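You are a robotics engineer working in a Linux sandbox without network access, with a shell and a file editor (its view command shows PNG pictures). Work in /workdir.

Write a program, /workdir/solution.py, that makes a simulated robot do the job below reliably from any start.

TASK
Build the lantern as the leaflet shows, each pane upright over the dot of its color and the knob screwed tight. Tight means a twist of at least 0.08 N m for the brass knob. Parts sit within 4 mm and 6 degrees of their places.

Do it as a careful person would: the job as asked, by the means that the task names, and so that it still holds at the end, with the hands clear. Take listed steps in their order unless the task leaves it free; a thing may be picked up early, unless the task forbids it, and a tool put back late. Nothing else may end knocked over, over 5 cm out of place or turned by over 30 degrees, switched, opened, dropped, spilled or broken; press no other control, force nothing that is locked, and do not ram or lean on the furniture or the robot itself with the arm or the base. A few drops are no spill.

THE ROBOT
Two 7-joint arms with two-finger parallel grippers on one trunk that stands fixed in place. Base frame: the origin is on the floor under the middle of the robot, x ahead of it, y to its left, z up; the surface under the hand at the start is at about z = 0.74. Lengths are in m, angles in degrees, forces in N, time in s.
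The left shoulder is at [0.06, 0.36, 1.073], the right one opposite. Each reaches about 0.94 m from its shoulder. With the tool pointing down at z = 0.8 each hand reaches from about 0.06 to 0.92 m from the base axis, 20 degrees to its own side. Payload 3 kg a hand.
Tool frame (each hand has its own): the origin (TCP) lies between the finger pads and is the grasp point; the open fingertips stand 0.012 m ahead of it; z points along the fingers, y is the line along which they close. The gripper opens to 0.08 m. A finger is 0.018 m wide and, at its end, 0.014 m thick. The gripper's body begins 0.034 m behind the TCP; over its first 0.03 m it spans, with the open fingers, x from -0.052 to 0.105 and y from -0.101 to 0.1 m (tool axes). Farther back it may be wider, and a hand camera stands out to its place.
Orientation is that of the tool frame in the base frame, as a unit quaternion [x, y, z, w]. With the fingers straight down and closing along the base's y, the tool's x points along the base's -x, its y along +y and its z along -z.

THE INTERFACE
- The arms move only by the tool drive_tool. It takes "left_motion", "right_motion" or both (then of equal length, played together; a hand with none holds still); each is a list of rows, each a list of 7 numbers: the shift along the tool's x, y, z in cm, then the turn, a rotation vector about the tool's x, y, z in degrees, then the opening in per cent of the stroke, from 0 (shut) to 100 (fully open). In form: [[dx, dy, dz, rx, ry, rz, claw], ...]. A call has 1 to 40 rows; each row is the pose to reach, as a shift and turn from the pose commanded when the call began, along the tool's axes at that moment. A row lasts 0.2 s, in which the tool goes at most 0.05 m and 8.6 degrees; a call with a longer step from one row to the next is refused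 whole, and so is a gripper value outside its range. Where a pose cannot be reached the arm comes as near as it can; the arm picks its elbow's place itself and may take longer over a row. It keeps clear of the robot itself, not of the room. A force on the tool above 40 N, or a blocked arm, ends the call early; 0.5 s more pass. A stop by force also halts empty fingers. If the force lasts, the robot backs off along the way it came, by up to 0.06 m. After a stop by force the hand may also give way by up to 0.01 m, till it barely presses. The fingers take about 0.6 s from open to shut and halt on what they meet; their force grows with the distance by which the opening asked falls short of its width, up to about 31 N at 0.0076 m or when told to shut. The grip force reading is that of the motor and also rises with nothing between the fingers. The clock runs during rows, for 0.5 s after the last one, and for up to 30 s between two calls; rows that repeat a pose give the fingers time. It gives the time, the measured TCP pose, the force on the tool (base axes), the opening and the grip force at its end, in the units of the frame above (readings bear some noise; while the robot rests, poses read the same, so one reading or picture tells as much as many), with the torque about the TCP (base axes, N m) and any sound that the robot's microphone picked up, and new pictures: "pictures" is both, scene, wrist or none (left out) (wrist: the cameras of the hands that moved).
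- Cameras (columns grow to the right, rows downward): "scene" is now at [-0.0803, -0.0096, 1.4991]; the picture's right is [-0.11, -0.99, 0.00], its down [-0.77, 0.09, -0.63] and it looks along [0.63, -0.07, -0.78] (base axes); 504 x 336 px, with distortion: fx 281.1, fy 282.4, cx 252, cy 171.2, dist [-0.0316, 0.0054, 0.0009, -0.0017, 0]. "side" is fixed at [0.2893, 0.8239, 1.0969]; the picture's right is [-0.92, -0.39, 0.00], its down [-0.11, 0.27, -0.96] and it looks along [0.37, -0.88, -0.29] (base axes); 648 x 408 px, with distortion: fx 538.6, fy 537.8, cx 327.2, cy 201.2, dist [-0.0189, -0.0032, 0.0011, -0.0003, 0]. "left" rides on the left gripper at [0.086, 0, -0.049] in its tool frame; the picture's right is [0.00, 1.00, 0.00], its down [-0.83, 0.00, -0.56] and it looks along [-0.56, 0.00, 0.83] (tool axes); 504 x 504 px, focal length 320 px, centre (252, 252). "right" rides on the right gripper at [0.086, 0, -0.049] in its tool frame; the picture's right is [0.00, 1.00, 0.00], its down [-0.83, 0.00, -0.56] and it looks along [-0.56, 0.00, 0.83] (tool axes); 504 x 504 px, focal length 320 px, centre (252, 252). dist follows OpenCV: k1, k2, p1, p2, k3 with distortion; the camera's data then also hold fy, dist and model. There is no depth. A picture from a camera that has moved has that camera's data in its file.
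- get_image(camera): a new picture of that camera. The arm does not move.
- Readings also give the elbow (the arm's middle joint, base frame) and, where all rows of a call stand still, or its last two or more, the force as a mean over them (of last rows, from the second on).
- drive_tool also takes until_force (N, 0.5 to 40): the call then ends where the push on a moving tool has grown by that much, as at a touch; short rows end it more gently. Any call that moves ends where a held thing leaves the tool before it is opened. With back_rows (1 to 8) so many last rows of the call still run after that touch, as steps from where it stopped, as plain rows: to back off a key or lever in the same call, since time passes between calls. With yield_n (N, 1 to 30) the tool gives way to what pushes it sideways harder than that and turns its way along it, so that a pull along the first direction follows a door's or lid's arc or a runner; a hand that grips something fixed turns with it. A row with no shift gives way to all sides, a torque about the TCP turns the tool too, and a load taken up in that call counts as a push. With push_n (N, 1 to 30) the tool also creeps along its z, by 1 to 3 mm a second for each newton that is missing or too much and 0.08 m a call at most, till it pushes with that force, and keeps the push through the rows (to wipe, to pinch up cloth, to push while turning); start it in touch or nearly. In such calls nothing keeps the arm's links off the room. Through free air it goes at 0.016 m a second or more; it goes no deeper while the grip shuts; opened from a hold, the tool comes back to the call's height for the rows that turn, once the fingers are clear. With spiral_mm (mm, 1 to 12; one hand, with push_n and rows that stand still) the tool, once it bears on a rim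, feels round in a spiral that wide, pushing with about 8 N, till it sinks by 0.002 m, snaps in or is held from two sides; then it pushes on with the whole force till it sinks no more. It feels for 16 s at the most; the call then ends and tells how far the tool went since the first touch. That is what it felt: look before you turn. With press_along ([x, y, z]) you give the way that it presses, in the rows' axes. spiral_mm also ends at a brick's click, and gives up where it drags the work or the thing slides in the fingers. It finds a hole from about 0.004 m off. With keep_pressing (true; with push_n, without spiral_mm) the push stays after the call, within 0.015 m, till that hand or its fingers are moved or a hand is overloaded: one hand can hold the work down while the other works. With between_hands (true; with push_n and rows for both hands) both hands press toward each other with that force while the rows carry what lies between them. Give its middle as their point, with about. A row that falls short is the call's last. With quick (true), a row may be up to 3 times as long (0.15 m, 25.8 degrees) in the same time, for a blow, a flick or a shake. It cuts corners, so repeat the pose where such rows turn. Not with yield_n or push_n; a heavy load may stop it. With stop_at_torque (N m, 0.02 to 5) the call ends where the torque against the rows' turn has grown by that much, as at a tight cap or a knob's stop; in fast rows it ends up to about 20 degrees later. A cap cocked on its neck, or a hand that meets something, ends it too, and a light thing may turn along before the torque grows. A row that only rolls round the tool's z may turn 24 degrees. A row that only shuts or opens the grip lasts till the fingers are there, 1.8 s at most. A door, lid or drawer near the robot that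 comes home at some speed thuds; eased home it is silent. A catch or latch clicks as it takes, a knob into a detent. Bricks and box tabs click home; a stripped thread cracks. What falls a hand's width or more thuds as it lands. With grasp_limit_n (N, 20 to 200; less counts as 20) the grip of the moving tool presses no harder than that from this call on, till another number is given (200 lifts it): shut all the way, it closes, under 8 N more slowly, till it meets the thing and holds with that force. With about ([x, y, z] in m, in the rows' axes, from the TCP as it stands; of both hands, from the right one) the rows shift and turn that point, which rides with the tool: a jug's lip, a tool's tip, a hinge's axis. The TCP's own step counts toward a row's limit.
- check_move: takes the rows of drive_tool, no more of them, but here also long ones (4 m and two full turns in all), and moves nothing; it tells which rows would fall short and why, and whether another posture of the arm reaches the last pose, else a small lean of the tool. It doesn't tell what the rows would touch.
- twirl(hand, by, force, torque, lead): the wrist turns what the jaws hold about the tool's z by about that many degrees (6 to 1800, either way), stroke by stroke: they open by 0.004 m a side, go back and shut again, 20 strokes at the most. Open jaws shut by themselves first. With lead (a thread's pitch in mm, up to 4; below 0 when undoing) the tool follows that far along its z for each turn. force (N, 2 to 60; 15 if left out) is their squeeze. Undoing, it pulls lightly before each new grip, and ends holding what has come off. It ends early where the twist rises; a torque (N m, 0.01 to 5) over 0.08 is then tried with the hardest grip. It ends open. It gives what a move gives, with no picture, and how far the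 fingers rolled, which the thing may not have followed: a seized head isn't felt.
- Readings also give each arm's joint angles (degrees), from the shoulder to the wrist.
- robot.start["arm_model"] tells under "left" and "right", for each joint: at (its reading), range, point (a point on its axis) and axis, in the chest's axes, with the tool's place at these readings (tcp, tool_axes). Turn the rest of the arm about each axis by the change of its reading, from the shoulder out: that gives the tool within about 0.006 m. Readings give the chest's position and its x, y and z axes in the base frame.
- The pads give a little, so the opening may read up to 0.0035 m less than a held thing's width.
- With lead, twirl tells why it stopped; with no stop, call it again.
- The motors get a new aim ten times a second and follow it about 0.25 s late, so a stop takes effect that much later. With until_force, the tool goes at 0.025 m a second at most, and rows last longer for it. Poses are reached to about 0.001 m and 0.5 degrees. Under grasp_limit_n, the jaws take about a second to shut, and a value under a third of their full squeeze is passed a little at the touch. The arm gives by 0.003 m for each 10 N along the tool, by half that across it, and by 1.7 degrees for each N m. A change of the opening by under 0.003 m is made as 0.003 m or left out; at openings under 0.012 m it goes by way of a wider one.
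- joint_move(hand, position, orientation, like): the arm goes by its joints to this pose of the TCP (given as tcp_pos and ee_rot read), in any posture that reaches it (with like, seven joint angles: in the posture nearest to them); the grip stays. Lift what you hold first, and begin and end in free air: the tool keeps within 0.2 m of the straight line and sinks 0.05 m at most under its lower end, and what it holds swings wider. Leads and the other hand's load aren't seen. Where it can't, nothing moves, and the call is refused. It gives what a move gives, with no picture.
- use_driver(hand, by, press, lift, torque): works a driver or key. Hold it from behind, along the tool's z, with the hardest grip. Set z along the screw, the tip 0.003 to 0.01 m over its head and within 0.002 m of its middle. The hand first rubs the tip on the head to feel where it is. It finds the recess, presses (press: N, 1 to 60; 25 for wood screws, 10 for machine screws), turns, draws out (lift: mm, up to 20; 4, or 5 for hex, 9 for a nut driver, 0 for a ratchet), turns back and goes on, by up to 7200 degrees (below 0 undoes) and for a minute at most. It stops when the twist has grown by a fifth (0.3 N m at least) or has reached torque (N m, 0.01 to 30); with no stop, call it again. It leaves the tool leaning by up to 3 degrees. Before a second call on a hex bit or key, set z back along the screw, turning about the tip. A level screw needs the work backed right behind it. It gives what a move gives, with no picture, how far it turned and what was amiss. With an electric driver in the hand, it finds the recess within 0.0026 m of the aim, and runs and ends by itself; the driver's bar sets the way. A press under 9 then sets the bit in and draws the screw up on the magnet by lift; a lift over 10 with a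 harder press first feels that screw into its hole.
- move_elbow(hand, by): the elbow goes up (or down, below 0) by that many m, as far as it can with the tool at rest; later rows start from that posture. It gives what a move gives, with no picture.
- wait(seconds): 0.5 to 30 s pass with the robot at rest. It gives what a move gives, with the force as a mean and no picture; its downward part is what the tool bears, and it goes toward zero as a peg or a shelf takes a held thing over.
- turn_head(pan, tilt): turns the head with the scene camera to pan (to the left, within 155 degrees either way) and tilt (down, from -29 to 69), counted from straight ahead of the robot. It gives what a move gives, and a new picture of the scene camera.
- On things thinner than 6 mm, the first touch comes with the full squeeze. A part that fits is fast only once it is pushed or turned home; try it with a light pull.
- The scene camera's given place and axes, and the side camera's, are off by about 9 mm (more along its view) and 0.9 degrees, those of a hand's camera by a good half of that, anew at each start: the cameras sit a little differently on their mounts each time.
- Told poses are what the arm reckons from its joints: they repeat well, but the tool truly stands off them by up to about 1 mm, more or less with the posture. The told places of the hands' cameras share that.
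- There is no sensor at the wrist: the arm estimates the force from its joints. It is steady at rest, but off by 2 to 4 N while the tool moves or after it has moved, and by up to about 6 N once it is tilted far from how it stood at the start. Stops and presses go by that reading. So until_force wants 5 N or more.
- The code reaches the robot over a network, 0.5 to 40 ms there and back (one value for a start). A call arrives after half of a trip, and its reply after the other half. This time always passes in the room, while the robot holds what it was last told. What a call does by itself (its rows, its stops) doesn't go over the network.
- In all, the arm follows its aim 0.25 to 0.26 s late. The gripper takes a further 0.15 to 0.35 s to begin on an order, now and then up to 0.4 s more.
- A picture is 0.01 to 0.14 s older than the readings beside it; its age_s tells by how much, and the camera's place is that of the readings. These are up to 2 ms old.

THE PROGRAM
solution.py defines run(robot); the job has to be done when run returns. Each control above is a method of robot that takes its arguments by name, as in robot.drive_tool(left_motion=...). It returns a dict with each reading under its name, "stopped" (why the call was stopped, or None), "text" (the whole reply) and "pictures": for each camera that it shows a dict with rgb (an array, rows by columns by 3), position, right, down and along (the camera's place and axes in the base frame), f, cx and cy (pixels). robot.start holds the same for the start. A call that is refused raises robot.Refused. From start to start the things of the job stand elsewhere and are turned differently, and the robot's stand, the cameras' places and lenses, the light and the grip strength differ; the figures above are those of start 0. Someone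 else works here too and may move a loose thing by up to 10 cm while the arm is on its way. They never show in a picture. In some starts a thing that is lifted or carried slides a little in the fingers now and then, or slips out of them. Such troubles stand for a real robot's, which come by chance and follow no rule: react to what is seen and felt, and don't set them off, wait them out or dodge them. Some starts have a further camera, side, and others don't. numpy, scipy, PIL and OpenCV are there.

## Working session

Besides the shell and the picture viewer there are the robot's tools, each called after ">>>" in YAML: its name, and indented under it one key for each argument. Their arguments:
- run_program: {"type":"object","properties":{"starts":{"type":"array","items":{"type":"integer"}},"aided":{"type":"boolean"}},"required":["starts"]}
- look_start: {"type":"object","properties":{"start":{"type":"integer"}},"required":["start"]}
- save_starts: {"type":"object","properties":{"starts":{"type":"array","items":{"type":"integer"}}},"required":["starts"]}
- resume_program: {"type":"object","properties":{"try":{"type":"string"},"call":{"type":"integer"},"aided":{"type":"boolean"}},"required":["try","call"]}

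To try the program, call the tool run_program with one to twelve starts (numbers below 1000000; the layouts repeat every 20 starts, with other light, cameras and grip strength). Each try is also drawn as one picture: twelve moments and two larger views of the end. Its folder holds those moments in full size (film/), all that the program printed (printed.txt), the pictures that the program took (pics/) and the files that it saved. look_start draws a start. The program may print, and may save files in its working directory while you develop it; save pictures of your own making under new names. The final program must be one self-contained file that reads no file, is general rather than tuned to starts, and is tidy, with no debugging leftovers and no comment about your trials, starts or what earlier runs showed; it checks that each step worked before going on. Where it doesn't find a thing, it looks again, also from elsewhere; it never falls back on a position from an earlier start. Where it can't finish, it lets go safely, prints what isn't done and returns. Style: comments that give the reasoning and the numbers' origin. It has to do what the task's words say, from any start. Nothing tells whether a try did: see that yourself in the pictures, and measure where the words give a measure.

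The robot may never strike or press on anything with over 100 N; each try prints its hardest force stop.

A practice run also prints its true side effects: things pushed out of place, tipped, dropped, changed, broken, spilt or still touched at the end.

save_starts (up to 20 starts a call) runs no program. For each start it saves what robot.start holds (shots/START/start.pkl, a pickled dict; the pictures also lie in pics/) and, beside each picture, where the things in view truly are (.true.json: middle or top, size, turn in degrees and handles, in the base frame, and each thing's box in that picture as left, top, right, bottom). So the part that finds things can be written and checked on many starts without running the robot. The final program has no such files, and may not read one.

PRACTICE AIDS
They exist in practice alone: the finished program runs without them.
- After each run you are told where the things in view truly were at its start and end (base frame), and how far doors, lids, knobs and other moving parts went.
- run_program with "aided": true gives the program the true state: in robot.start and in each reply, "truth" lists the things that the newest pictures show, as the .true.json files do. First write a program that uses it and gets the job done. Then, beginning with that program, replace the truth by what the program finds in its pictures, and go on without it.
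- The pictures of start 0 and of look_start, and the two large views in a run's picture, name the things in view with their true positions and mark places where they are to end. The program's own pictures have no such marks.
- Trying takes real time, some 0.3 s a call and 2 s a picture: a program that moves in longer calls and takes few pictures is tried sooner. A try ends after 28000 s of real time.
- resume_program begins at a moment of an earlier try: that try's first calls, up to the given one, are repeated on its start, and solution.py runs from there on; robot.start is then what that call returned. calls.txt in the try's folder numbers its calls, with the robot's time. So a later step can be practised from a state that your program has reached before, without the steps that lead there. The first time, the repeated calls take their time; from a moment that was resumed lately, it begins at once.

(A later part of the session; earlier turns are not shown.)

View /tmp/b.png

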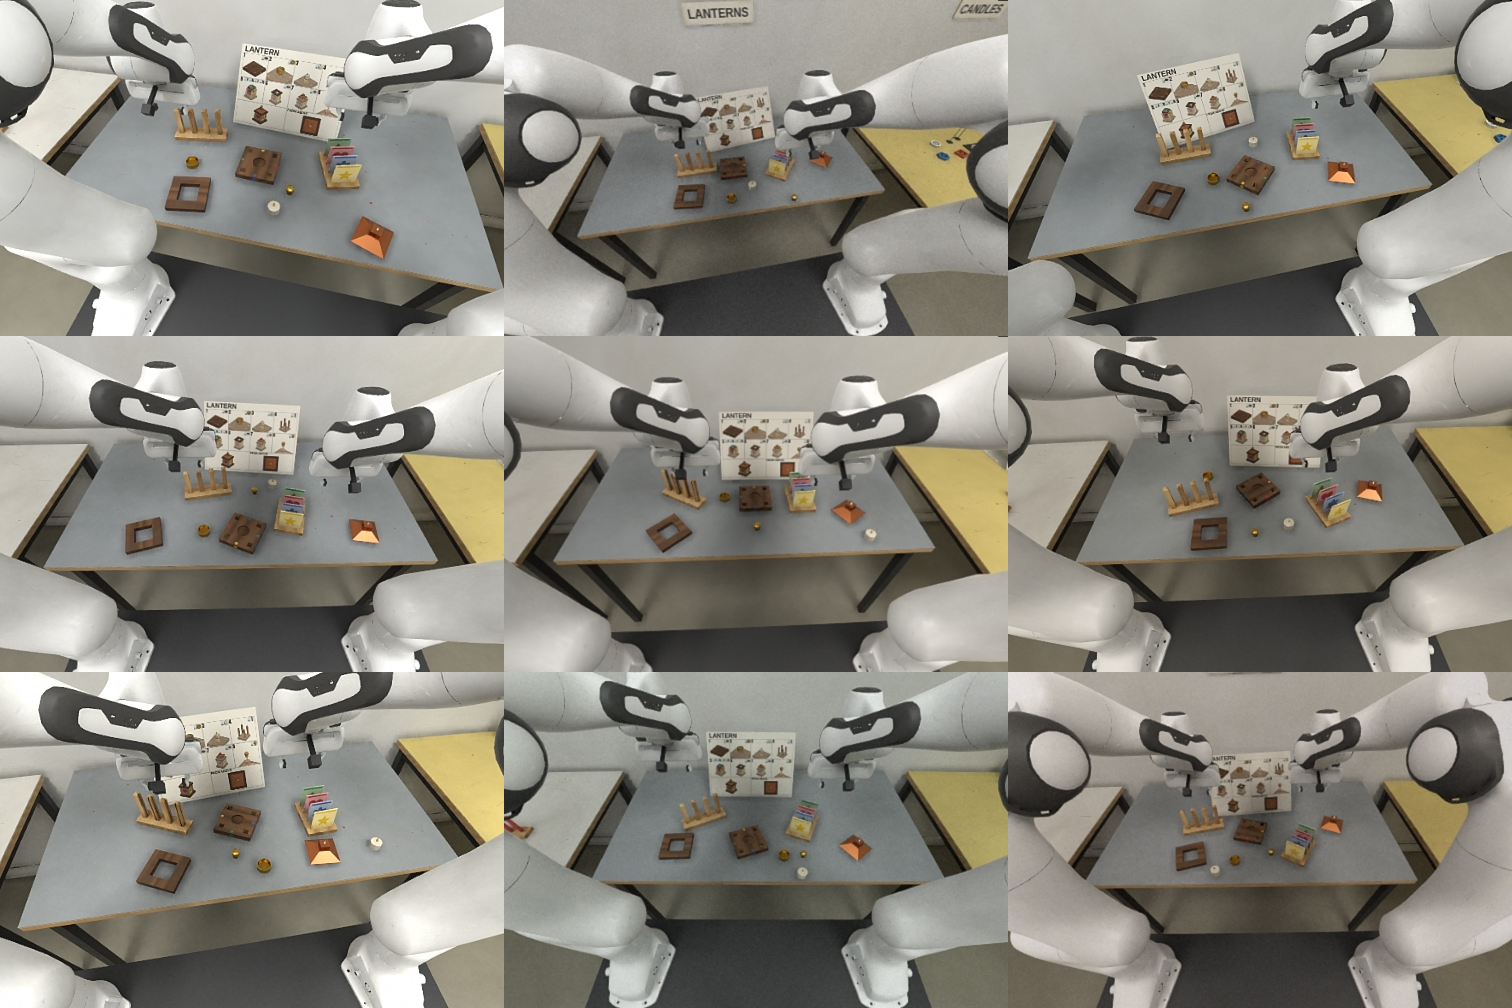

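```bash
mkdir -p /workdir/dev; cd /workdir; cat > dev/exlib.py <<'E'
import numpy as np, cv2, json, pickle
from scipy.spatial.transform import Rotation as Rot
def down(yaw, pitch=0.0):
    """tool down; yaw 0 = camera on the robot's side looking +x; pitch>0 tips the fingers forward"""
    return (Rot.from_euler('z',yaw,degrees=True)*Rot.from_euler('y',-pitch,degrees=True)*Rot.from_quat([0,1,0,0])).as_matrix()
CP=np.array([0.086,0,-0.049]); CA=np.array([-0.5617,0,0.8273])
class B:
    def __init__(s,robot):
        s.r=robot; s.last=robot.start; s.claw={'left':100,'right':100}
    def pose(s,h):
        return np.array(s.last[h+'_tcp_pos']), Rot.from_quat(s.last[h+'_ee_rot']).as_matrix()
    def go(s,h,p,R=None,claw=None,step=0.04,**kw):
        p0,R0=s.pose(h)
        if R is None: R=R0
        if claw is not None: s.claw[h]=claw
        d=R0.T@(np.array(p)-p0); rv=Rot.from_matrix(R0.T@R).as_rotvec(degrees=True)
        n=int(max(1,np.ceil(np.linalg.norm(d)/step),np.ceil(np.linalg.norm(rv)/8)))
        rows=[[*(d*100*k/n),*(rv*k/n),s.claw[h]] for k in range(1,n+1)]
        s.last=s.r.drive_tool(**{h+'_motion':[[float(v) for v in r] for r in rows]},**kw)
        p1,R1=s.pose(h)
        print(h,'go',np.round(p,4),'err mm',np.round((p1-p)*1000,1),'deg',np.round(Rot.from_matrix(R1@R.T).as_rotvec(degrees=True),2),s.last['stopped'],'t',s.last['t'],'F',s.last[h+'_contact_force'],'w',s.last[h+'_grip_width'])
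        return s.last
    def look(s,h,target,dist,R,name=None):
        p=np.array(target)-R@(CP+CA*dist)
        s.go(h,p,R)
        return s.pic(h)
    def pic(s,h):
        return s.r.get_image(camera=h)
E
cat > dev/e1.py <<'E'
def run(robot):
    b=B(robot)
    b.go('left',[0.45,0.35,1.08],down(0))
    b.go('right',[0.55,-0.05,1.08],down(0,20))
    r=b.pic('right'); print(r.keys()); print(r['text'])
    b.go('right',[0.70,-0.10,1.0],down(0,25)); b.pic('right')
    b.go('right',[0.70,0.02,1.0],down(0,25)); b.pic('right')
    b.go('right',[0.72,0.02,0.93],down(0,25)); b.pic('right')
    b.go('right',[0.72,-0.1,0.93],down(0,25)); b.pic('right')
    b.go('right',[0.6,0.0,1.0],down(0,0))
    b.look('right',[0.643,0.018,0.764],0.2,down(0,-20))
    b.look('right',[0.643,0.018,0.764],0.16,down(28,0))
    b.look('right',[0.493,0.027,0.763],0.16,down(0,0))
    b.look('right',[0.412,-0.093,0.75],0.16,down(0,0))
    b.look('right',[0.453,-0.338,0.755],0.15,down(0,0))
    b.look('right',[0.521,-0.434,0.771],0.18,down(0,0))
    b.go('right',[0.5,-0.25,1.0],down(0,0))
    b.look('right',[0.607,-0.181,0.8],0.22,down(-28,0))
    b.go('right',[0.5,-0.35,1.05],down(0,0))
    b.look('left',[0.627,0.304,0.86],0.18,down(-18,0))
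    b.look('left',[0.627,0.304,0.86],0.18,down(-18,-25))
    b.go('left',[0.44,0.2,1.0],down(0,0))
    b.look('left',[0.442,0.209,0.75],0.2,down(10,0))
E
cat dev/exlib.py dev/e1.py > solution.py
```

```text
(no output)
```

>>> run_program:
  starts: [0]
  aided: true

```text
start 0: the program ran to its end; ended at 35 s after 35 calls; force stops 0; side effects: none; picture: runs/002_start0/film.png
truly, at the start (base frame, m): lantern base middle [0.643, 0.018, 0.752], turned -62.0 degrees; brass cup middle [0.412, -0.093, 0.75], turned 155.0 degrees; battery tea light middle [0.493, 0.027, 0.763], turned -83.0 degrees; grooved post middle [0.65, 0.375, 0.807], turned -108.0 degrees; grooved post middle [0.634, 0.327, 0.807], turned 162.0 degrees; grooved post middle [0.619, 0.28, 0.807], turned -108.0 degrees; grooved post middle [0.603, 0.232, 0.807], turned 162.0 degrees; red heart pane middle [0.625, -0.19, 0.794], turned -118.0 degrees; yellow star pane middle [0.554, -0.152, 0.794], turned -118.0 degrees; green fir pane middle [0.66, -0.209, 0.794], turned -118.0 degrees; blue flower pane middle [0.589, -0.171, 0.794], turned -118.0 degrees; top frame middle [0.442, 0.209, 0.749], turned 10.0 degrees; copper roof middle [0.521, -0.434, 0.771], turned 78.0 degrees; brass knob middle [0.453, -0.338, 0.755], turned -110.0 degrees; post block middle [0.627, 0.304, 0.75], turned -108.0 degrees; pane block middle [0.607, -0.181, 0.749], turned -118.0 degrees
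truly, at the end (base frame, m): lantern base middle [0.643, 0.018, 0.752], turned -62.0 degrees; brass cup middle [0.412, -0.093, 0.75], turned 155.0 degrees; battery tea light middle [0.493, 0.027, 0.763], turned -83.0 degrees; grooved post middle [0.65, 0.375, 0.807], turned -108.0 degrees; grooved post middle [0.634, 0.327, 0.807], turned 162.0 degrees; grooved post middle [0.619, 0.28, 0.807], turned -108.0 degrees; grooved post middle [0.603, 0.232, 0.807], turned 162.0 degrees; red heart pane middle [0.625, -0.19, 0.794], turned -118.0 degrees; yellow star pane middle [0.554, -0.152, 0.794], turned -118.0 degrees; green fir pane middle [0.66, -0.209, 0.794], turned -118.0 degrees; blue flower pane middle [0.589, -0.171, 0.794], turned -118.0 degrees; top frame middle [0.442, 0.209, 0.749], turned 10.0 degrees; copper roof middle [0.521, -0.434, 0.771], turned 78.0 degrees; brass knob middle [0.453, -0.338, 0.755], turned -110.0 degrees; post block middle [0.627, 0.304, 0.75], turned -108.0 degrees; pane block middle [0.607, -0.181, 0.749], turned -118.0 degrees
left go [0.45 0.35 1.08] err mm [ 0.1  0.1 -0.2] deg [-0.23 -0.11  0.  ] None t 1.6 F [0.3, 0.5, -0.7] w 0.0801
right go [ 0.55 -0.05  1.08] err mm [ 0.1 -0.7 -0.1] deg [ 0.02 -0.17 -0.11] None t 4.2 F [-0.5, 0.1, -1.2] w 0.0801
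dict_keys(['stopped', 'text', 'taken', 'truth', 'pictures'])
taken
right go [ 0.7 -0.1  1. ] err mm [-0.9  1.5  0.5] deg [0.04 0.18 0.36] None t 6.5 F [-0.7, -1.3, -1.4] w 0.0801
right go [0.7  0.02 1.  ] err mm [ 1.6 -1.4 -0.6] deg [ 0.05 -0.07 -0.22] None t 8.4 F [-2.9, -0.3, -0.9] w 0.0801
right go [0.72 0.02 0.93] err mm [ 0.   0.7 -0.1] deg [ 0.05 -0.07 -0.22] None t 10.1 F [-2.6, -1.7, -0.2] w 0.0801
right go [ 0.72 -0.1   0.93] err mm [0.2 0.6 1.2] deg [-0.21  0.15  0.42] None t 11.4 F [-1.2, 0.2, -1.4] w 0.0801
right go [0.6 0.  1. ] err mm [ 0.  -0.3  0.2] deg [ 0.11 -0.23 -0.34] None t 13.0 F [0.0, -1.9, -1.0] w 0.0801
right go [0.6581 0.018  0.8824] err mm [ 0.3 -0.2  1.2] deg [-0.13  0.15 -0.09] None t 14.3 F [-0.1, 0.4, -0.1] w 0.0801
right go [0.6396 0.0162 0.8474] err mm [-0.8  0.2 -1.5] deg [ 0.06 -0.22  0.49] None t 15.8 F [-0.2, -0.1, -0.6] w 0.0801
right go [0.4891 0.027  0.8464] err mm [ 0.4  0.6 -1. ] deg [ 0.11  0.   -0.34] None t 17.9 F [0.2, 0.2, -1.3] w 0.0801
right go [ 0.4081 -0.093   0.8334] err mm [0.6 0.  0.9] deg [ 0.    0.23 -0.11] None t 19.3 F [-0.2, 0.8, -1.0] w 0.0801
right go [ 0.4547 -0.338   0.8301] err mm [0.9 0.1 0.7] deg [0.11 0.23 0.  ] None t 21.2 F [0.1, 0.5, -0.1] w 0.0801
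right go [ 0.5059 -0.434   0.8709] err mm [ 0.  -0.1  0.4] deg [-0.11 -0.11  0.11] None t 22.4 F [-1.8, 0.9, -1.4] w 0.0801
right go [ 0.5  -0.25  1.  ] err mm [-0.9  1.5 -0.6] deg [-0.46 -0.34  0.11] None t 24.1 F [-0.6, -2.2, -1.3] w 0.0801
right go [ 0.5738 -0.1634  0.933 ] err mm [ 0.4 -0.3  0.1] deg [ 0.28  0.17 -0.24] None t 25.4 F [-0.5, -1.6, -0.7] w 0.0801
right go [ 0.5  -0.35  1.05] err mm [0.2 0.1 0.9] deg [0.34 0.   0.46] None t 27.2 F [-0.1, 0.6, -2.0] w 0.0801
left go [0.6126 0.3087 0.9599] err mm [ 0.3 -0.6 -0.4] deg [ 0.24  0.08 -0.06] None t 28.9 F [-1.1, -1.0, 0.9] w 0.0801
left go [0.6541 0.2952 0.9569] err mm [-0.7  0.4  1.5] deg [-0.45 -0.03  0.07] None t 30.2 F [-1.6, 2.6, 0.3] w 0.0801
left go [0.44 0.2  1.  ] err mm [ 0.7 -0.3 -1.3] deg [ 0.34 -0.23 -0.34] None t 32.7 F [0.3, -1.9, 0.8] w 0.0801
left go [0.4161 0.2044 0.8665] err mm [-1.4 -0.2  0.9] deg [-0.03  0.34  0.21] None t 34.8 F [-2.7, -0.3, -0.8] w 0.0801
```

```bash
cd /workdir; ls runs/002_start0 runs/002_start0/pics; cat runs/002_start0/calls.txt | head -8
```

```text
runs/002_start0:
calls.txt
film
film.png
pics
printed.txt
solution.py

runs/002_start0/pics:
000_left.json
000_left.png
000_right.json
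000_right.png
000_scene.json
000_scene.png
000_side.json
000_side.png
003_right.json
003_right.png
006_right.json
006_right.png
008_right.json
008_right.png
010_right.json
010_right.png
012_right.json
012_right.png
016_right.json
016_right.png
018_right.json
018_right.png
020_right.json
020_right.png
023_right.json
023_right.png
025_right.json
025_right.png
027_right.json
027_right.png
031_right.json
031_right.png
034_left.json
034_left.png
036_left.json
036_left.png
040_left.json
040_left.png
1 1.6 s drive_tool
2 4.2 s drive_tool
3 4.2 s get_image
4 6.5 s drive_tool
5 6.5 s get_image
6 8.4 s drive_tool
7 8.4 s get_image
8 10.1 s drive_tool
```

```bash
cd /workdir; cat > dev/mont.py <<'E'
import sys,cv2,numpy as np
# mont.py out cols scale files...
out,cols,sc=sys.argv[1],int(sys.argv[2]),float(sys.argv[3])
ims=[]
for f in sys.argv[4:]:
    im=cv2.imread(f); im=cv2.resize(im,None,fx=sc,fy=sc,interpolation=cv2.INTER_CUBIC if sc>1 else cv2.INTER_AREA)
    cv2.putText(im,f.split('/')[-1][:-4],(3,14),0,0.5,(0,255,255),1); ims.append(im)
H=max(i.shape[0] for i in ims);W=max(i.shape[1] for i in ims)
rows=-(-len(ims)//cols); o=np.zeros((rows*H,cols*W,3),np.uint8)
for k,i in enumerate(ims): o[k//cols*H:k//cols*H+i.shape[0],k%cols*W:k%cols*W+i.shape[1]]=i
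cv2.imwrite(out,o)
E
P=runs/002_start0/pics; python3 dev/mont.py /tmp/a.png 2 1.5 $P/006_right.png $P/008_right.png $P/010_right.png $P/012_right.png
```

```text
(no output)
```

View /tmp/a.png

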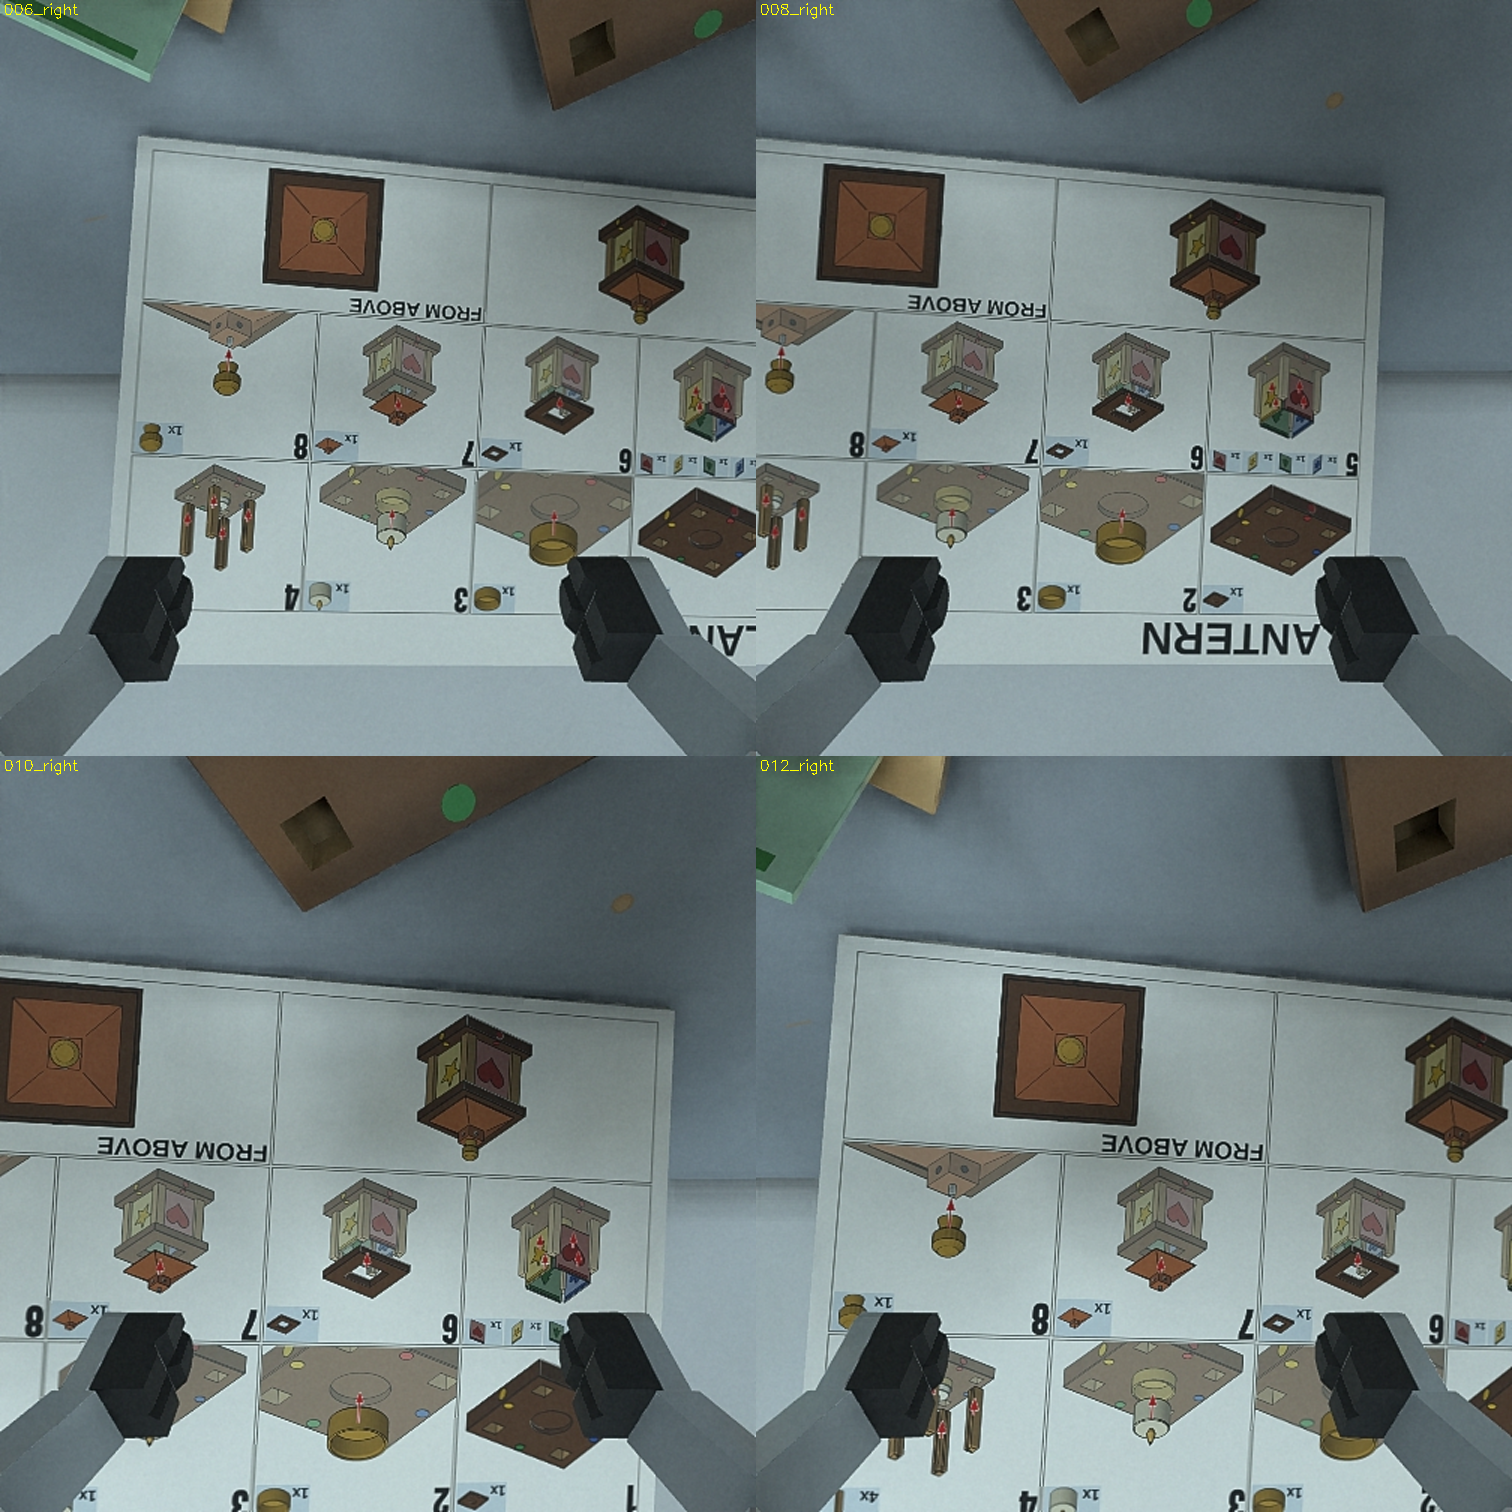

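```bash
cd /workdir; P=runs/002_start0/pics; python3 dev/mont.py /tmp/a.png 3 1 $P/016_right.png $P/018_right.png $P/020_right.png $P/023_right.png $P/025_right.png $P/027_right.png $P/031_right.png $P/034_left.png $P/036_left.png
```

```text
(no output)
```

View /tmp/a.png

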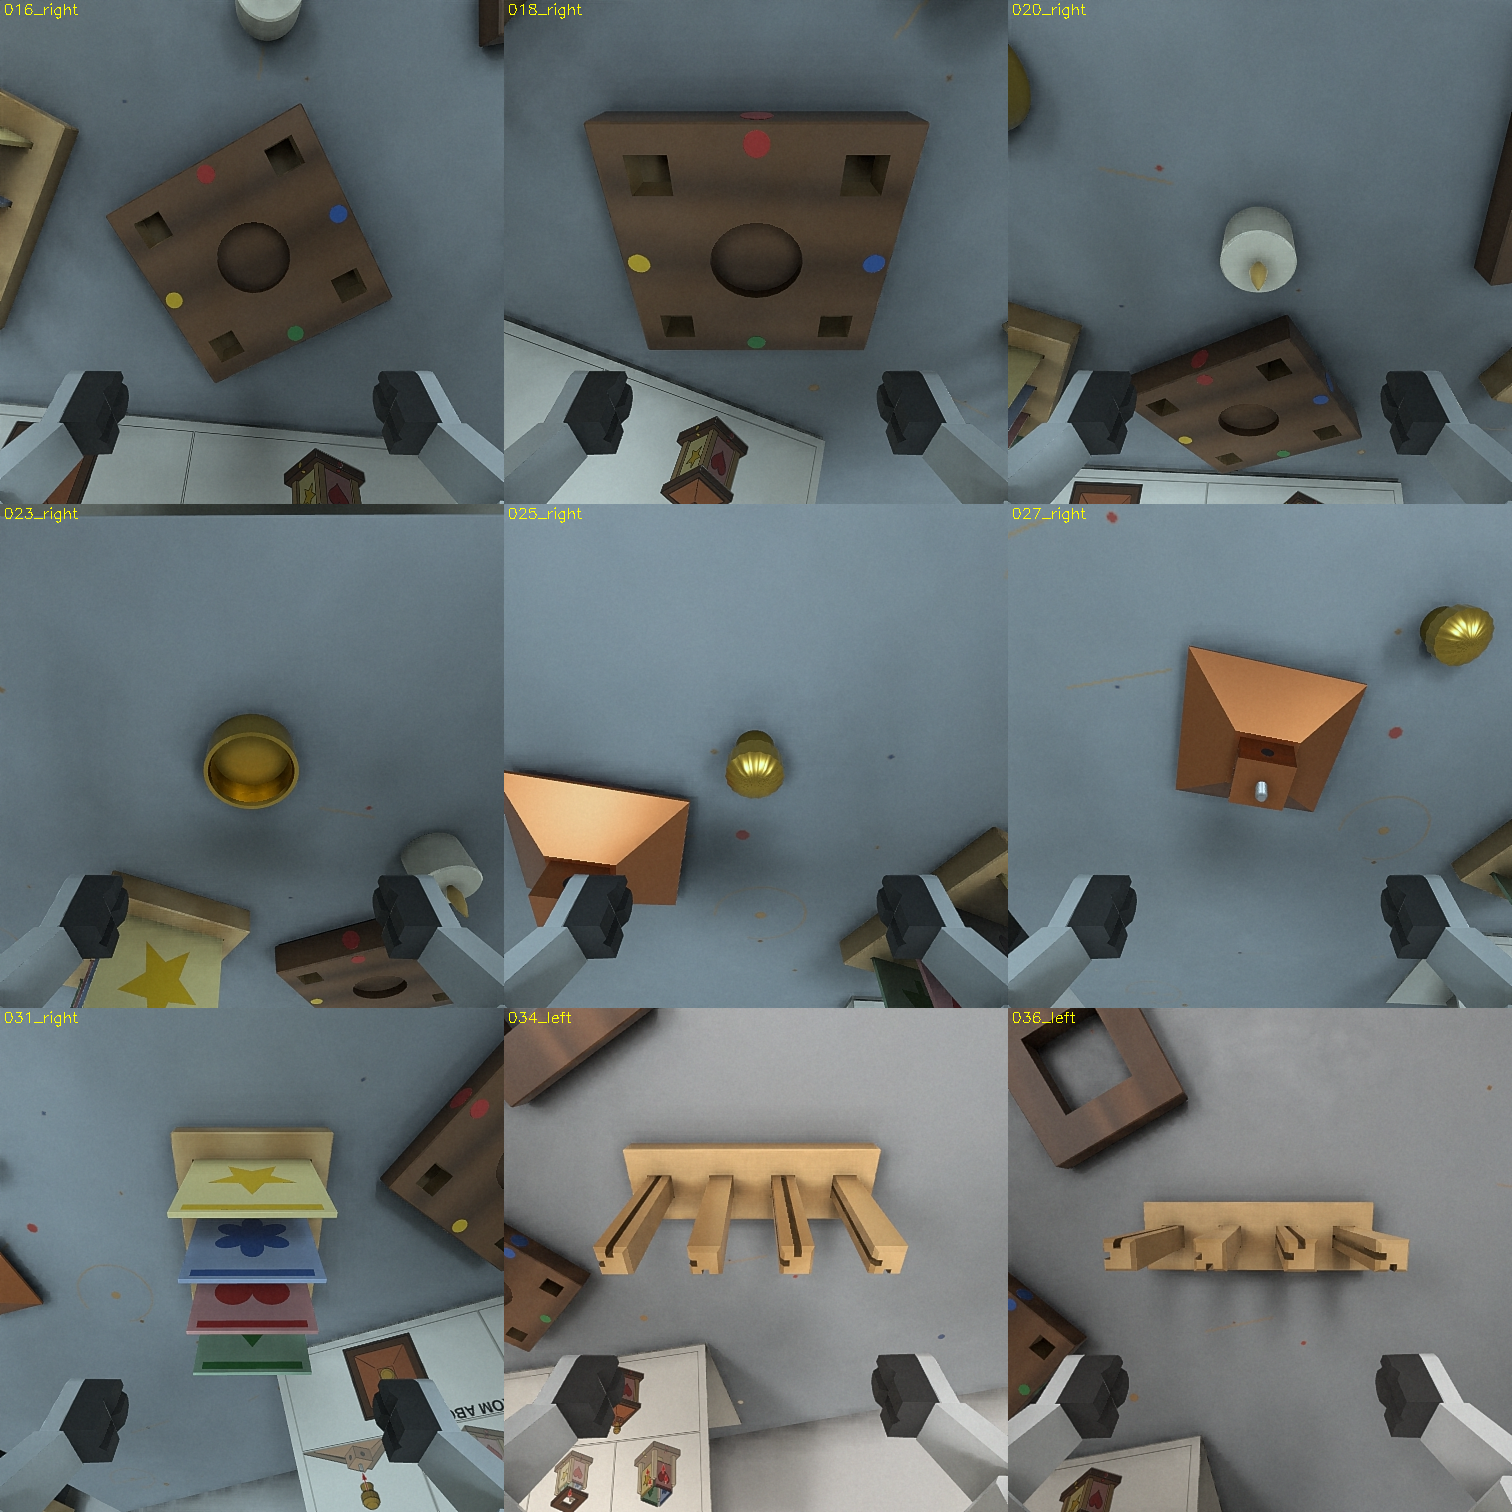

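```bash
cd /workdir; python3 -c "
import cv2,numpy as np
P='runs/002_start0/pics/'
a=cv2.imread(P+'034_left.png')[130:290,70:420]; b=cv2.imread(P+'036_left.png')[180:280,70:420]
o=np.vstack([a,b]); o=cv2.resize(o,None,fx=4,fy=4,interpolation=cv2.INTER_CUBIC); cv2.imwrite('/tmp/a.png',o)
a=cv2.imread(P+'010_right.png')[150:400,20:440][::-1,::-1]
a=cv2.resize(a,None,fx=3,fy=3,interpolation=cv2.INTER_CUBIC); cv2.imwrite('/tmp/b.png',cv2.convertScaleAbs(a,alpha=1.5))
"
```

```text
(no output)
```

View /tmp/a.png

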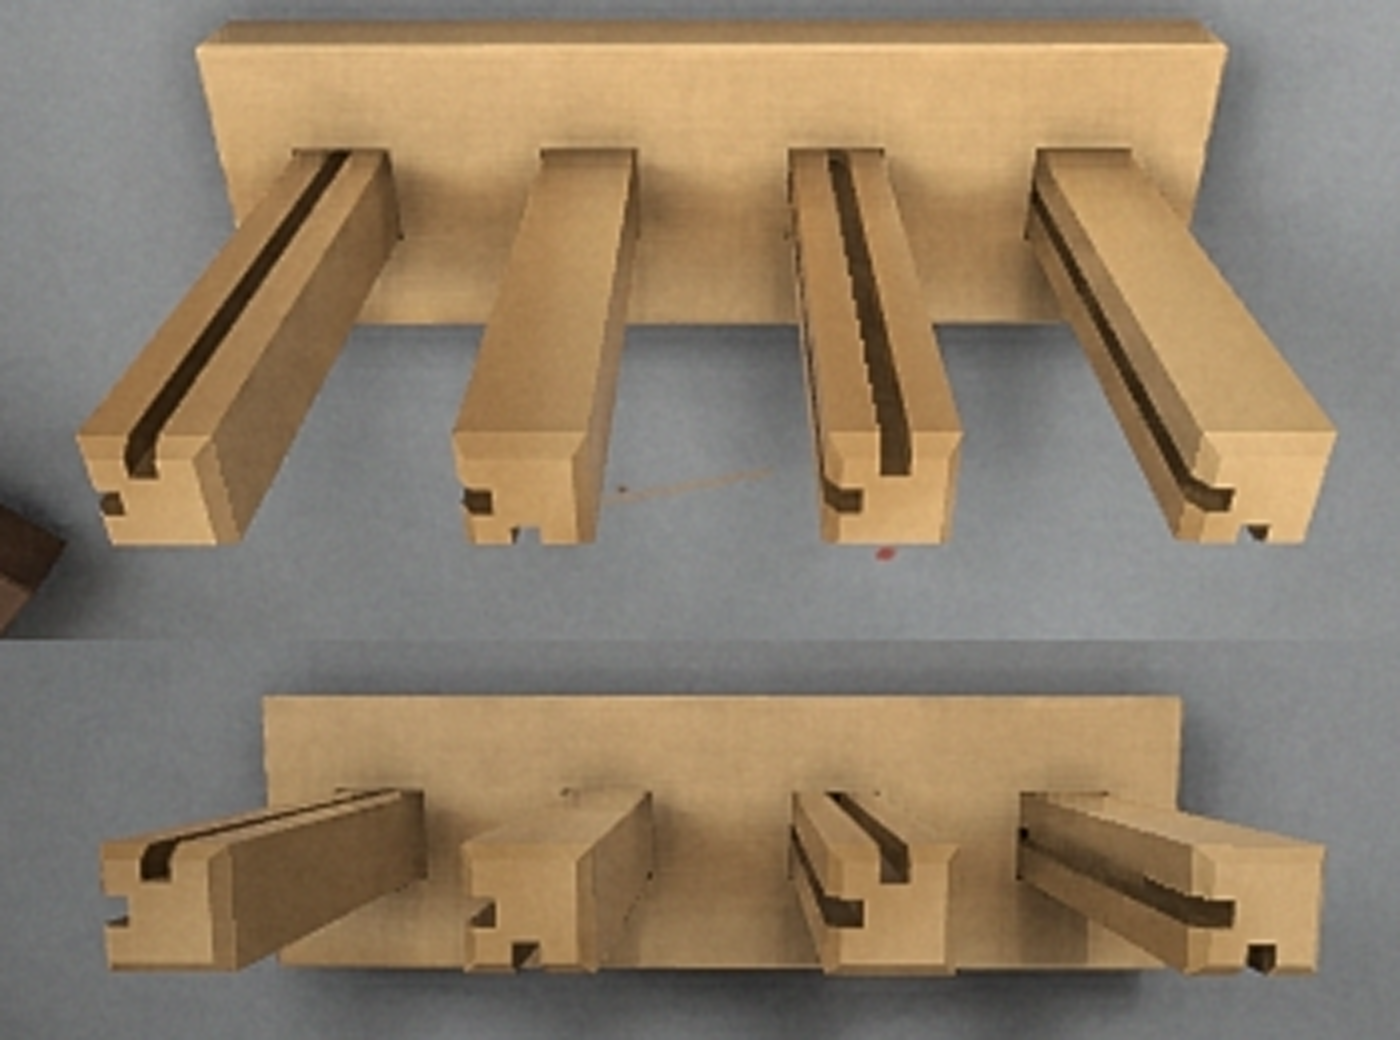

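View /tmp/b.png

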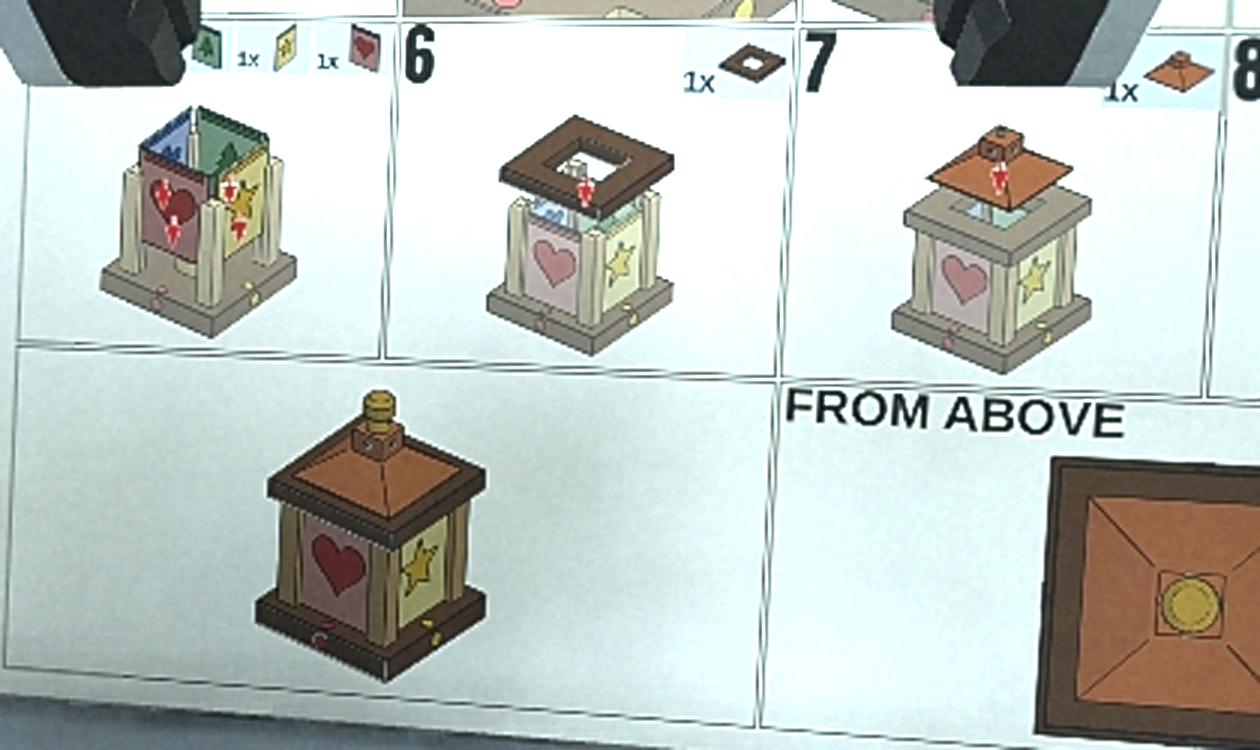

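```bash
cd /workdir; cat > /tmp/c.py <<'E'
import pickle,numpy as np
from scipy.spatial.transform import Rotation as Rot
np.set_printoptions(suppress=True,precision=2,linewidth=150)
for s in range(8):
    st=pickle.load(open(f'shots/{s}/start.pkl','rb'))
    for h in ('left','right'):
        c=st['pictures'][h]; R=Rot.from_quat(st[h+'_ee_rot']).as_matrix()
        Rc=np.stack([c['right'],c['down'],c['along']],1)
        am=st['arm_model'][h]
        Ra=np.array(am['tool_axes']).T
        pa=np.array(am['tcp'])+st['chest position']
        print(s,h[0],R.T@(c['position']-st[h+'_tcp_pos'])*1000, Ra.T@(c['position']-pa)*1000,(Ra.T@Rc[:,2])*1000,(Ra.T@Rc[:,0])*1000)
E
python3 /tmp/c.py
cat > dev/e2.py <<'E'
def run(robot):
    b=B(robot)
    np.set_printoptions(suppress=True,precision=2,linewidth=150)
    print(robot.start['truth'][0] if isinstance(robot.start['truth'],list) else str(robot.start['truth'])[:300])
    b.go('left',[0.45,0.35,1.08],down(0))
    b.go('right',[0.62,0.0,0.95],down(0))
    h='right'
    p0,R0=b.pose(h); cmd=np.zeros(6)
    steps=[[0,0,0,0,0,0]]*2+[[.02,0,0,0,0,0]]*5+[[-.02,0,0,0,0,0]]*6+[[0,.03,0,0,0,0]]*4+[[0,-.03,0,0,0,0]]*5+[[0,0,.5,0,0,0]]*3+[[0,0,-.5,0,0,0]]*3+[[0,0,0,0,0,.2]]*3+[[0,0,0,0,0,-.2]]*4+[[0,0,0,.2,0,0]]*3+[[0,0,0,-.2,0,0]]*4
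    for d in steps:
        b.last=robot.drive_tool(right_motion=[d+[100]])
        cmd+=d
        p,R=b.pose(h)
        print(cmd*[10,10,10,1,1,1],R0.T@(p-p0)*1000,Rot.from_matrix(R0.T@R).as_rotvec(degrees=True),b.last[h+'_contact_force'])
    for k in range(3):
        b.last=robot.wait(seconds=1); p,R=b.pose(h); print(R0.T@(p-p0)*1000)
    print(b.last['text'])
E
cat dev/exlib.py dev/e2.py > solution.py
```

```text
0 l [ 85.3  -0.8 -49. ] [ 85.41  -0.82 -48.78] [-561.87   -0.09  827.19] [   0.7 1000.     0.6]
0 r [ 85.     0.07 -48.63] [ 85.25   0.03 -48.41] [-561.63    0.09  827.44] [   0.9 1000.     0.5]
1 l [ 84.7  -0.2 -49.4] [ 85.    -0.37 -49.41] [-562.72    0.43  826.66] [   0.1 1000.    -0.6]
1 r [ 85.3   0.7 -49.1] [ 85.51   0.6  -49.07] [-562.75    0.32  826.73] [  -0.1 1000.    -0.6]
2 l [ 82.7  -0.7 -45.4] [ 82.5   -0.63 -45.49] [-561.58   -0.21  827.44] [   0.1 1000.     0.5]
2 r [ 85.2   0.2 -49.1] [ 85.2    0.16 -48.99] [-561.88   -0.5   827.25] [   0.1 1000.     0.7]
3 l [ 86.6   -0.97 -49.85] [ 86.37  -1.27 -49.43] [-560.87   -0.62  827.92] [  -1.4  1000.01   -0.29]
3 r [ 85.6  -0.6 -49. ] [ 85.59  -0.85 -48.81] [-560.82   -0.54  827.96] [  -1.2 1000.    -0.1]
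4 l [ 85.1  -0.8 -49. ] [ 84.8   -0.68 -49.5 ] [-562.2    -0.58  827.  ] [   0.1 1000.     0.8]
4 r [ 85.3   0.3 -48.7] [ 85.1    0.23 -49.21] [-562.22   -0.65  827.06] [   0.  1000.     0.8]
5 l [ 85.7  -1.1 -49.4] [ 85.84  -1.04 -49.53] [-563.86   -2.23  825.95] [  -0.  1000.     2.8]
5 r [ 85.6   -0.4  -48.97] [ 85.53  -0.55 -49.13] [-563.86   -2.37  825.95] [   0.3 1000.     3. ]
6 l [ 85.6  -0.8 -47.5] [ 85.51  -1.01 -47.27] [-562.05   -0.97  827.13] [  -1.2 1000.     0.5]
6 r [ 85.5   -0.9  -48.87] [ 85.76  -1.16 -48.38] [-561.96   -1.29  827.21] [  -1.2 1000.     0.7]
7 l [ 86.4   -1.13 -49.2 ] [ 86.19  -1.07 -49.12] [-562.54   -0.9   826.81] [   0. 1000.    1.]
7 r [ 85.5  -0.5 -48.9] [ 85.41  -0.49 -48.77] [-562.65   -0.86  826.73] [  -0.1 1000.     0.9]
```

>>> run_program:
  starts: [0]
  aided: true

```text
start 0: the program ran to its end; ended at 38 s after 47 calls; force stops 0; side effects: none; picture: runs/003_start0/film.png
truly, at the start (base frame, m): lantern base middle [0.643, 0.018, 0.752], turned -62.0 degrees; brass cup middle [0.412, -0.093, 0.75], turned 155.0 degrees; battery tea light middle [0.493, 0.027, 0.763], turned -83.0 degrees; grooved post middle [0.65, 0.375, 0.807], turned -108.0 degrees; grooved post middle [0.634, 0.327, 0.807], turned 162.0 degrees; grooved post middle [0.619, 0.28, 0.807], turned -108.0 degrees; grooved post middle [0.603, 0.232, 0.807], turned 162.0 degrees; red heart pane middle [0.625, -0.19, 0.794], turned -118.0 degrees; yellow star pane middle [0.554, -0.152, 0.794], turned -118.0 degrees; green fir pane middle [0.66, -0.209, 0.794], turned -118.0 degrees; blue flower pane middle [0.589, -0.171, 0.794], turned -118.0 degrees; top frame middle [0.442, 0.209, 0.749], turned 10.0 degrees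; copper roof middle [0.521, -0.434, 0.771], turned 78.0 degrees; brass knob middle [0.453, -0.338, 0.755], turned -110.0 degrees; post block middle [0.627, 0.304, 0.75], turned -108.0 degrees; pane block middle [0.607, -0.181, 0.749], turned -118.0 degrees
truly, at the end (base frame, m): lantern base middle [0.643, 0.018, 0.752], turned -62.0 degrees; brass cup middle [0.412, -0.093, 0.75], turned 155.0 degrees; battery tea light middle [0.493, 0.027, 0.763], turned -83.0 degrees; grooved post middle [0.65, 0.375, 0.807], turned -108.0 degrees; grooved post middle [0.634, 0.327, 0.807], turned 162.0 degrees; grooved post middle [0.619, 0.28, 0.807], turned -108.0 degrees; grooved post middle [0.603, 0.232, 0.807], turned 162.0 degrees; red heart pane middle [0.625, -0.19, 0.794], turned -118.0 degrees; yellow star pane middle [0.554, -0.152, 0.794], turned -118.0 degrees; green fir pane middle [0.66, -0.209, 0.794], turned -118.0 degrees; blue flower pane middle [0.589, -0.171, 0.794], turned -118.0 degrees; top frame middle [0.442, 0.209, 0.749], turned 10.0 degrees; copper roof middle [0.521, -0.434, 0.771], turned 78.0 degrees; brass knob middle [0.453, -0.338, 0.755], turned -110.0 degrees; pane block middle [0.607, -0.181, 0.749], turned -118.0 degrees; leaflet middle [0.879, -0.038, 0.873], turned -96.0 degrees
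  9.5 ] [-0.23 -0.11 -0.11] [0.1, 0.0, -0.1]
[-0.2 -0.3 15.   0.   0.   0. ] [ 0.57 -0.24 15.  ] [-0.23 -0.   -0.11] [0.0, -1.0, 0.4]
[-0.2 -0.3 10.   0.   0.   0. ] [0.28 0.24 9.8 ] [-0.23 -0.   -0.11] [-0.5, -1.4, -1.3]
[-0.2 -0.3  5.   0.   0.   0. ] [ 0.29 -0.08  4.5 ] [-0.23 -0.11 -0.11] [-0.2, -0.2, -2.5]
[-0.2 -0.3  0.   0.   0.   0. ] [ 0.6 -0.4  0.2] [-0.23 -0.   -0.11] [-0.3, -0.4, -2.5]
[-0.2 -0.3  0.   0.   0.   0.2] [ 0.6 -0.4  0.3] [-0.23 -0.   -0.11] [-0.5, -0.3, -2.5]
[-0.2 -0.3  0.   0.   0.   0.4] [ 0.5 -0.4 -0.6] [-0.23  0.    0.34] [-0.2, -0.2, -2.7]
[-0.2 -0.3  0.   0.   0.   0.6] [ 0.5 -0.4 -0.5] [-0.23  0.    0.34] [-0.2, -0.1, -2.6]
[-0.2 -0.3  0.   0.   0.   0.4] [ 0.5 -0.4 -0.5] [-0.23  0.    0.34] [-0.1, -0.2, -2.5]
[-0.2 -0.3  0.   0.   0.   0.2] [ 0.5 -0.4 -0.5] [-0.23  0.    0.34] [-0.1, -0.1, -2.5]
[-0.2 -0.3  0.   0.   0.   0. ] [ 0.5 -0.4 -0.6] [-0.23 -0.   -0.11] [-0.1, 0.1, -2.9]
[-0.2 -0.3  0.   0.   0.  -0.2] [ 0.5 -0.4 -0.5] [-0.23 -0.   -0.11] [-0.2, 0.1, -2.7]
[-0.2 -0.3  0.   0.2  0.  -0.2] [ 0.5 -0.4 -0.5] [-0.23 -0.   -0.11] [-0.1, 0.0, -2.7]
[-0.2 -0.3  0.   0.4  0.  -0.2] [ 0.4 -0.4 -0.7] [ 0.23 -0.   -0.11] [-0.3, -0.2, -2.4]
[-0.2 -0.3  0.   0.6  0.  -0.2] [ 0.5 -0.3 -0.5] [ 0.23 -0.   -0.11] [-0.2, -0.2, -2.5]
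[-0.2 -0.3  0.   0.4  0.  -0.2] [ 0.5 -0.3 -0.6] [ 0.23 -0.   -0.11] [-0.3, -0.3, -2.4]
[-0.2 -0.3  0.   0.2  0.  -0.2] [ 0.5 -0.2  0.5] [-0.23 -0.11 -0.11] [-0.8, -0.8, -0.8]
[-0.2 -0.3  0.   0.   0.  -0.2] [ 0.5 -0.3  0.4] [-0.23 -0.11 -0.11] [-0.8, -0.9, -0.9]
[-0.2 -0.3  0.  -0.2  0.  -0.2] [ 0.5 -0.3  0.4] [-0.23 -0.11 -0.11] [-0.8, -0.8, -0.9]
[ 0.5 -0.3  0.4]
[ 0.5 -0.3  0.4]
[ 0.5 -0.3  0.4]
t: 38.3
left_tcp_pos: [0.4504, 0.35, 1.0798]
left_ee_rot: [0.0, 1.0, 0.0, 0.0]
left_contact_force: [-0.3, -0.7, 0.5]
left_mean force: [-0.26, -0.67, 0.59]
left_ft_torque: [-0.18, -0.35, -0.22]
left_grip_width: 0.0801
left_gripper_force: 0.0
left_joint angles: [6.6, -28.2, -4.7, 145.6, -2.5, 62.6, 3.6]
left_elbow: [-0.0159, 0.3762, 1.3899]
right_tcp_pos: [0.6201, -0.0007, 0.9496]
right_ee_rot: [-0.001, 1.0, 0.0, 0.0]
right_contact_force: [-0.8, -0.8, -0.8]
right_mean force: [-0.83, -0.86, -0.88]
right_ft_torque: [0.14, -0.02, 0.12]
right_grip_width: 0.0801
right_gripper_force: 0.1
right_joint angles: [24.0, 27.7, 9.9, 98.6, -5.7, 54.2, 36.1]
right_elbow: [0.2541, -0.2581, 1.3148]
chest position: [0.0001, 0.0, 1.0733]
chest axes: [[1.0, 0.0, 0.0], [0.0, 1.0, 0.0], [0.0, 0.0, 1.0]]
head pan, tilt: [-6.5, 50.9]
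```

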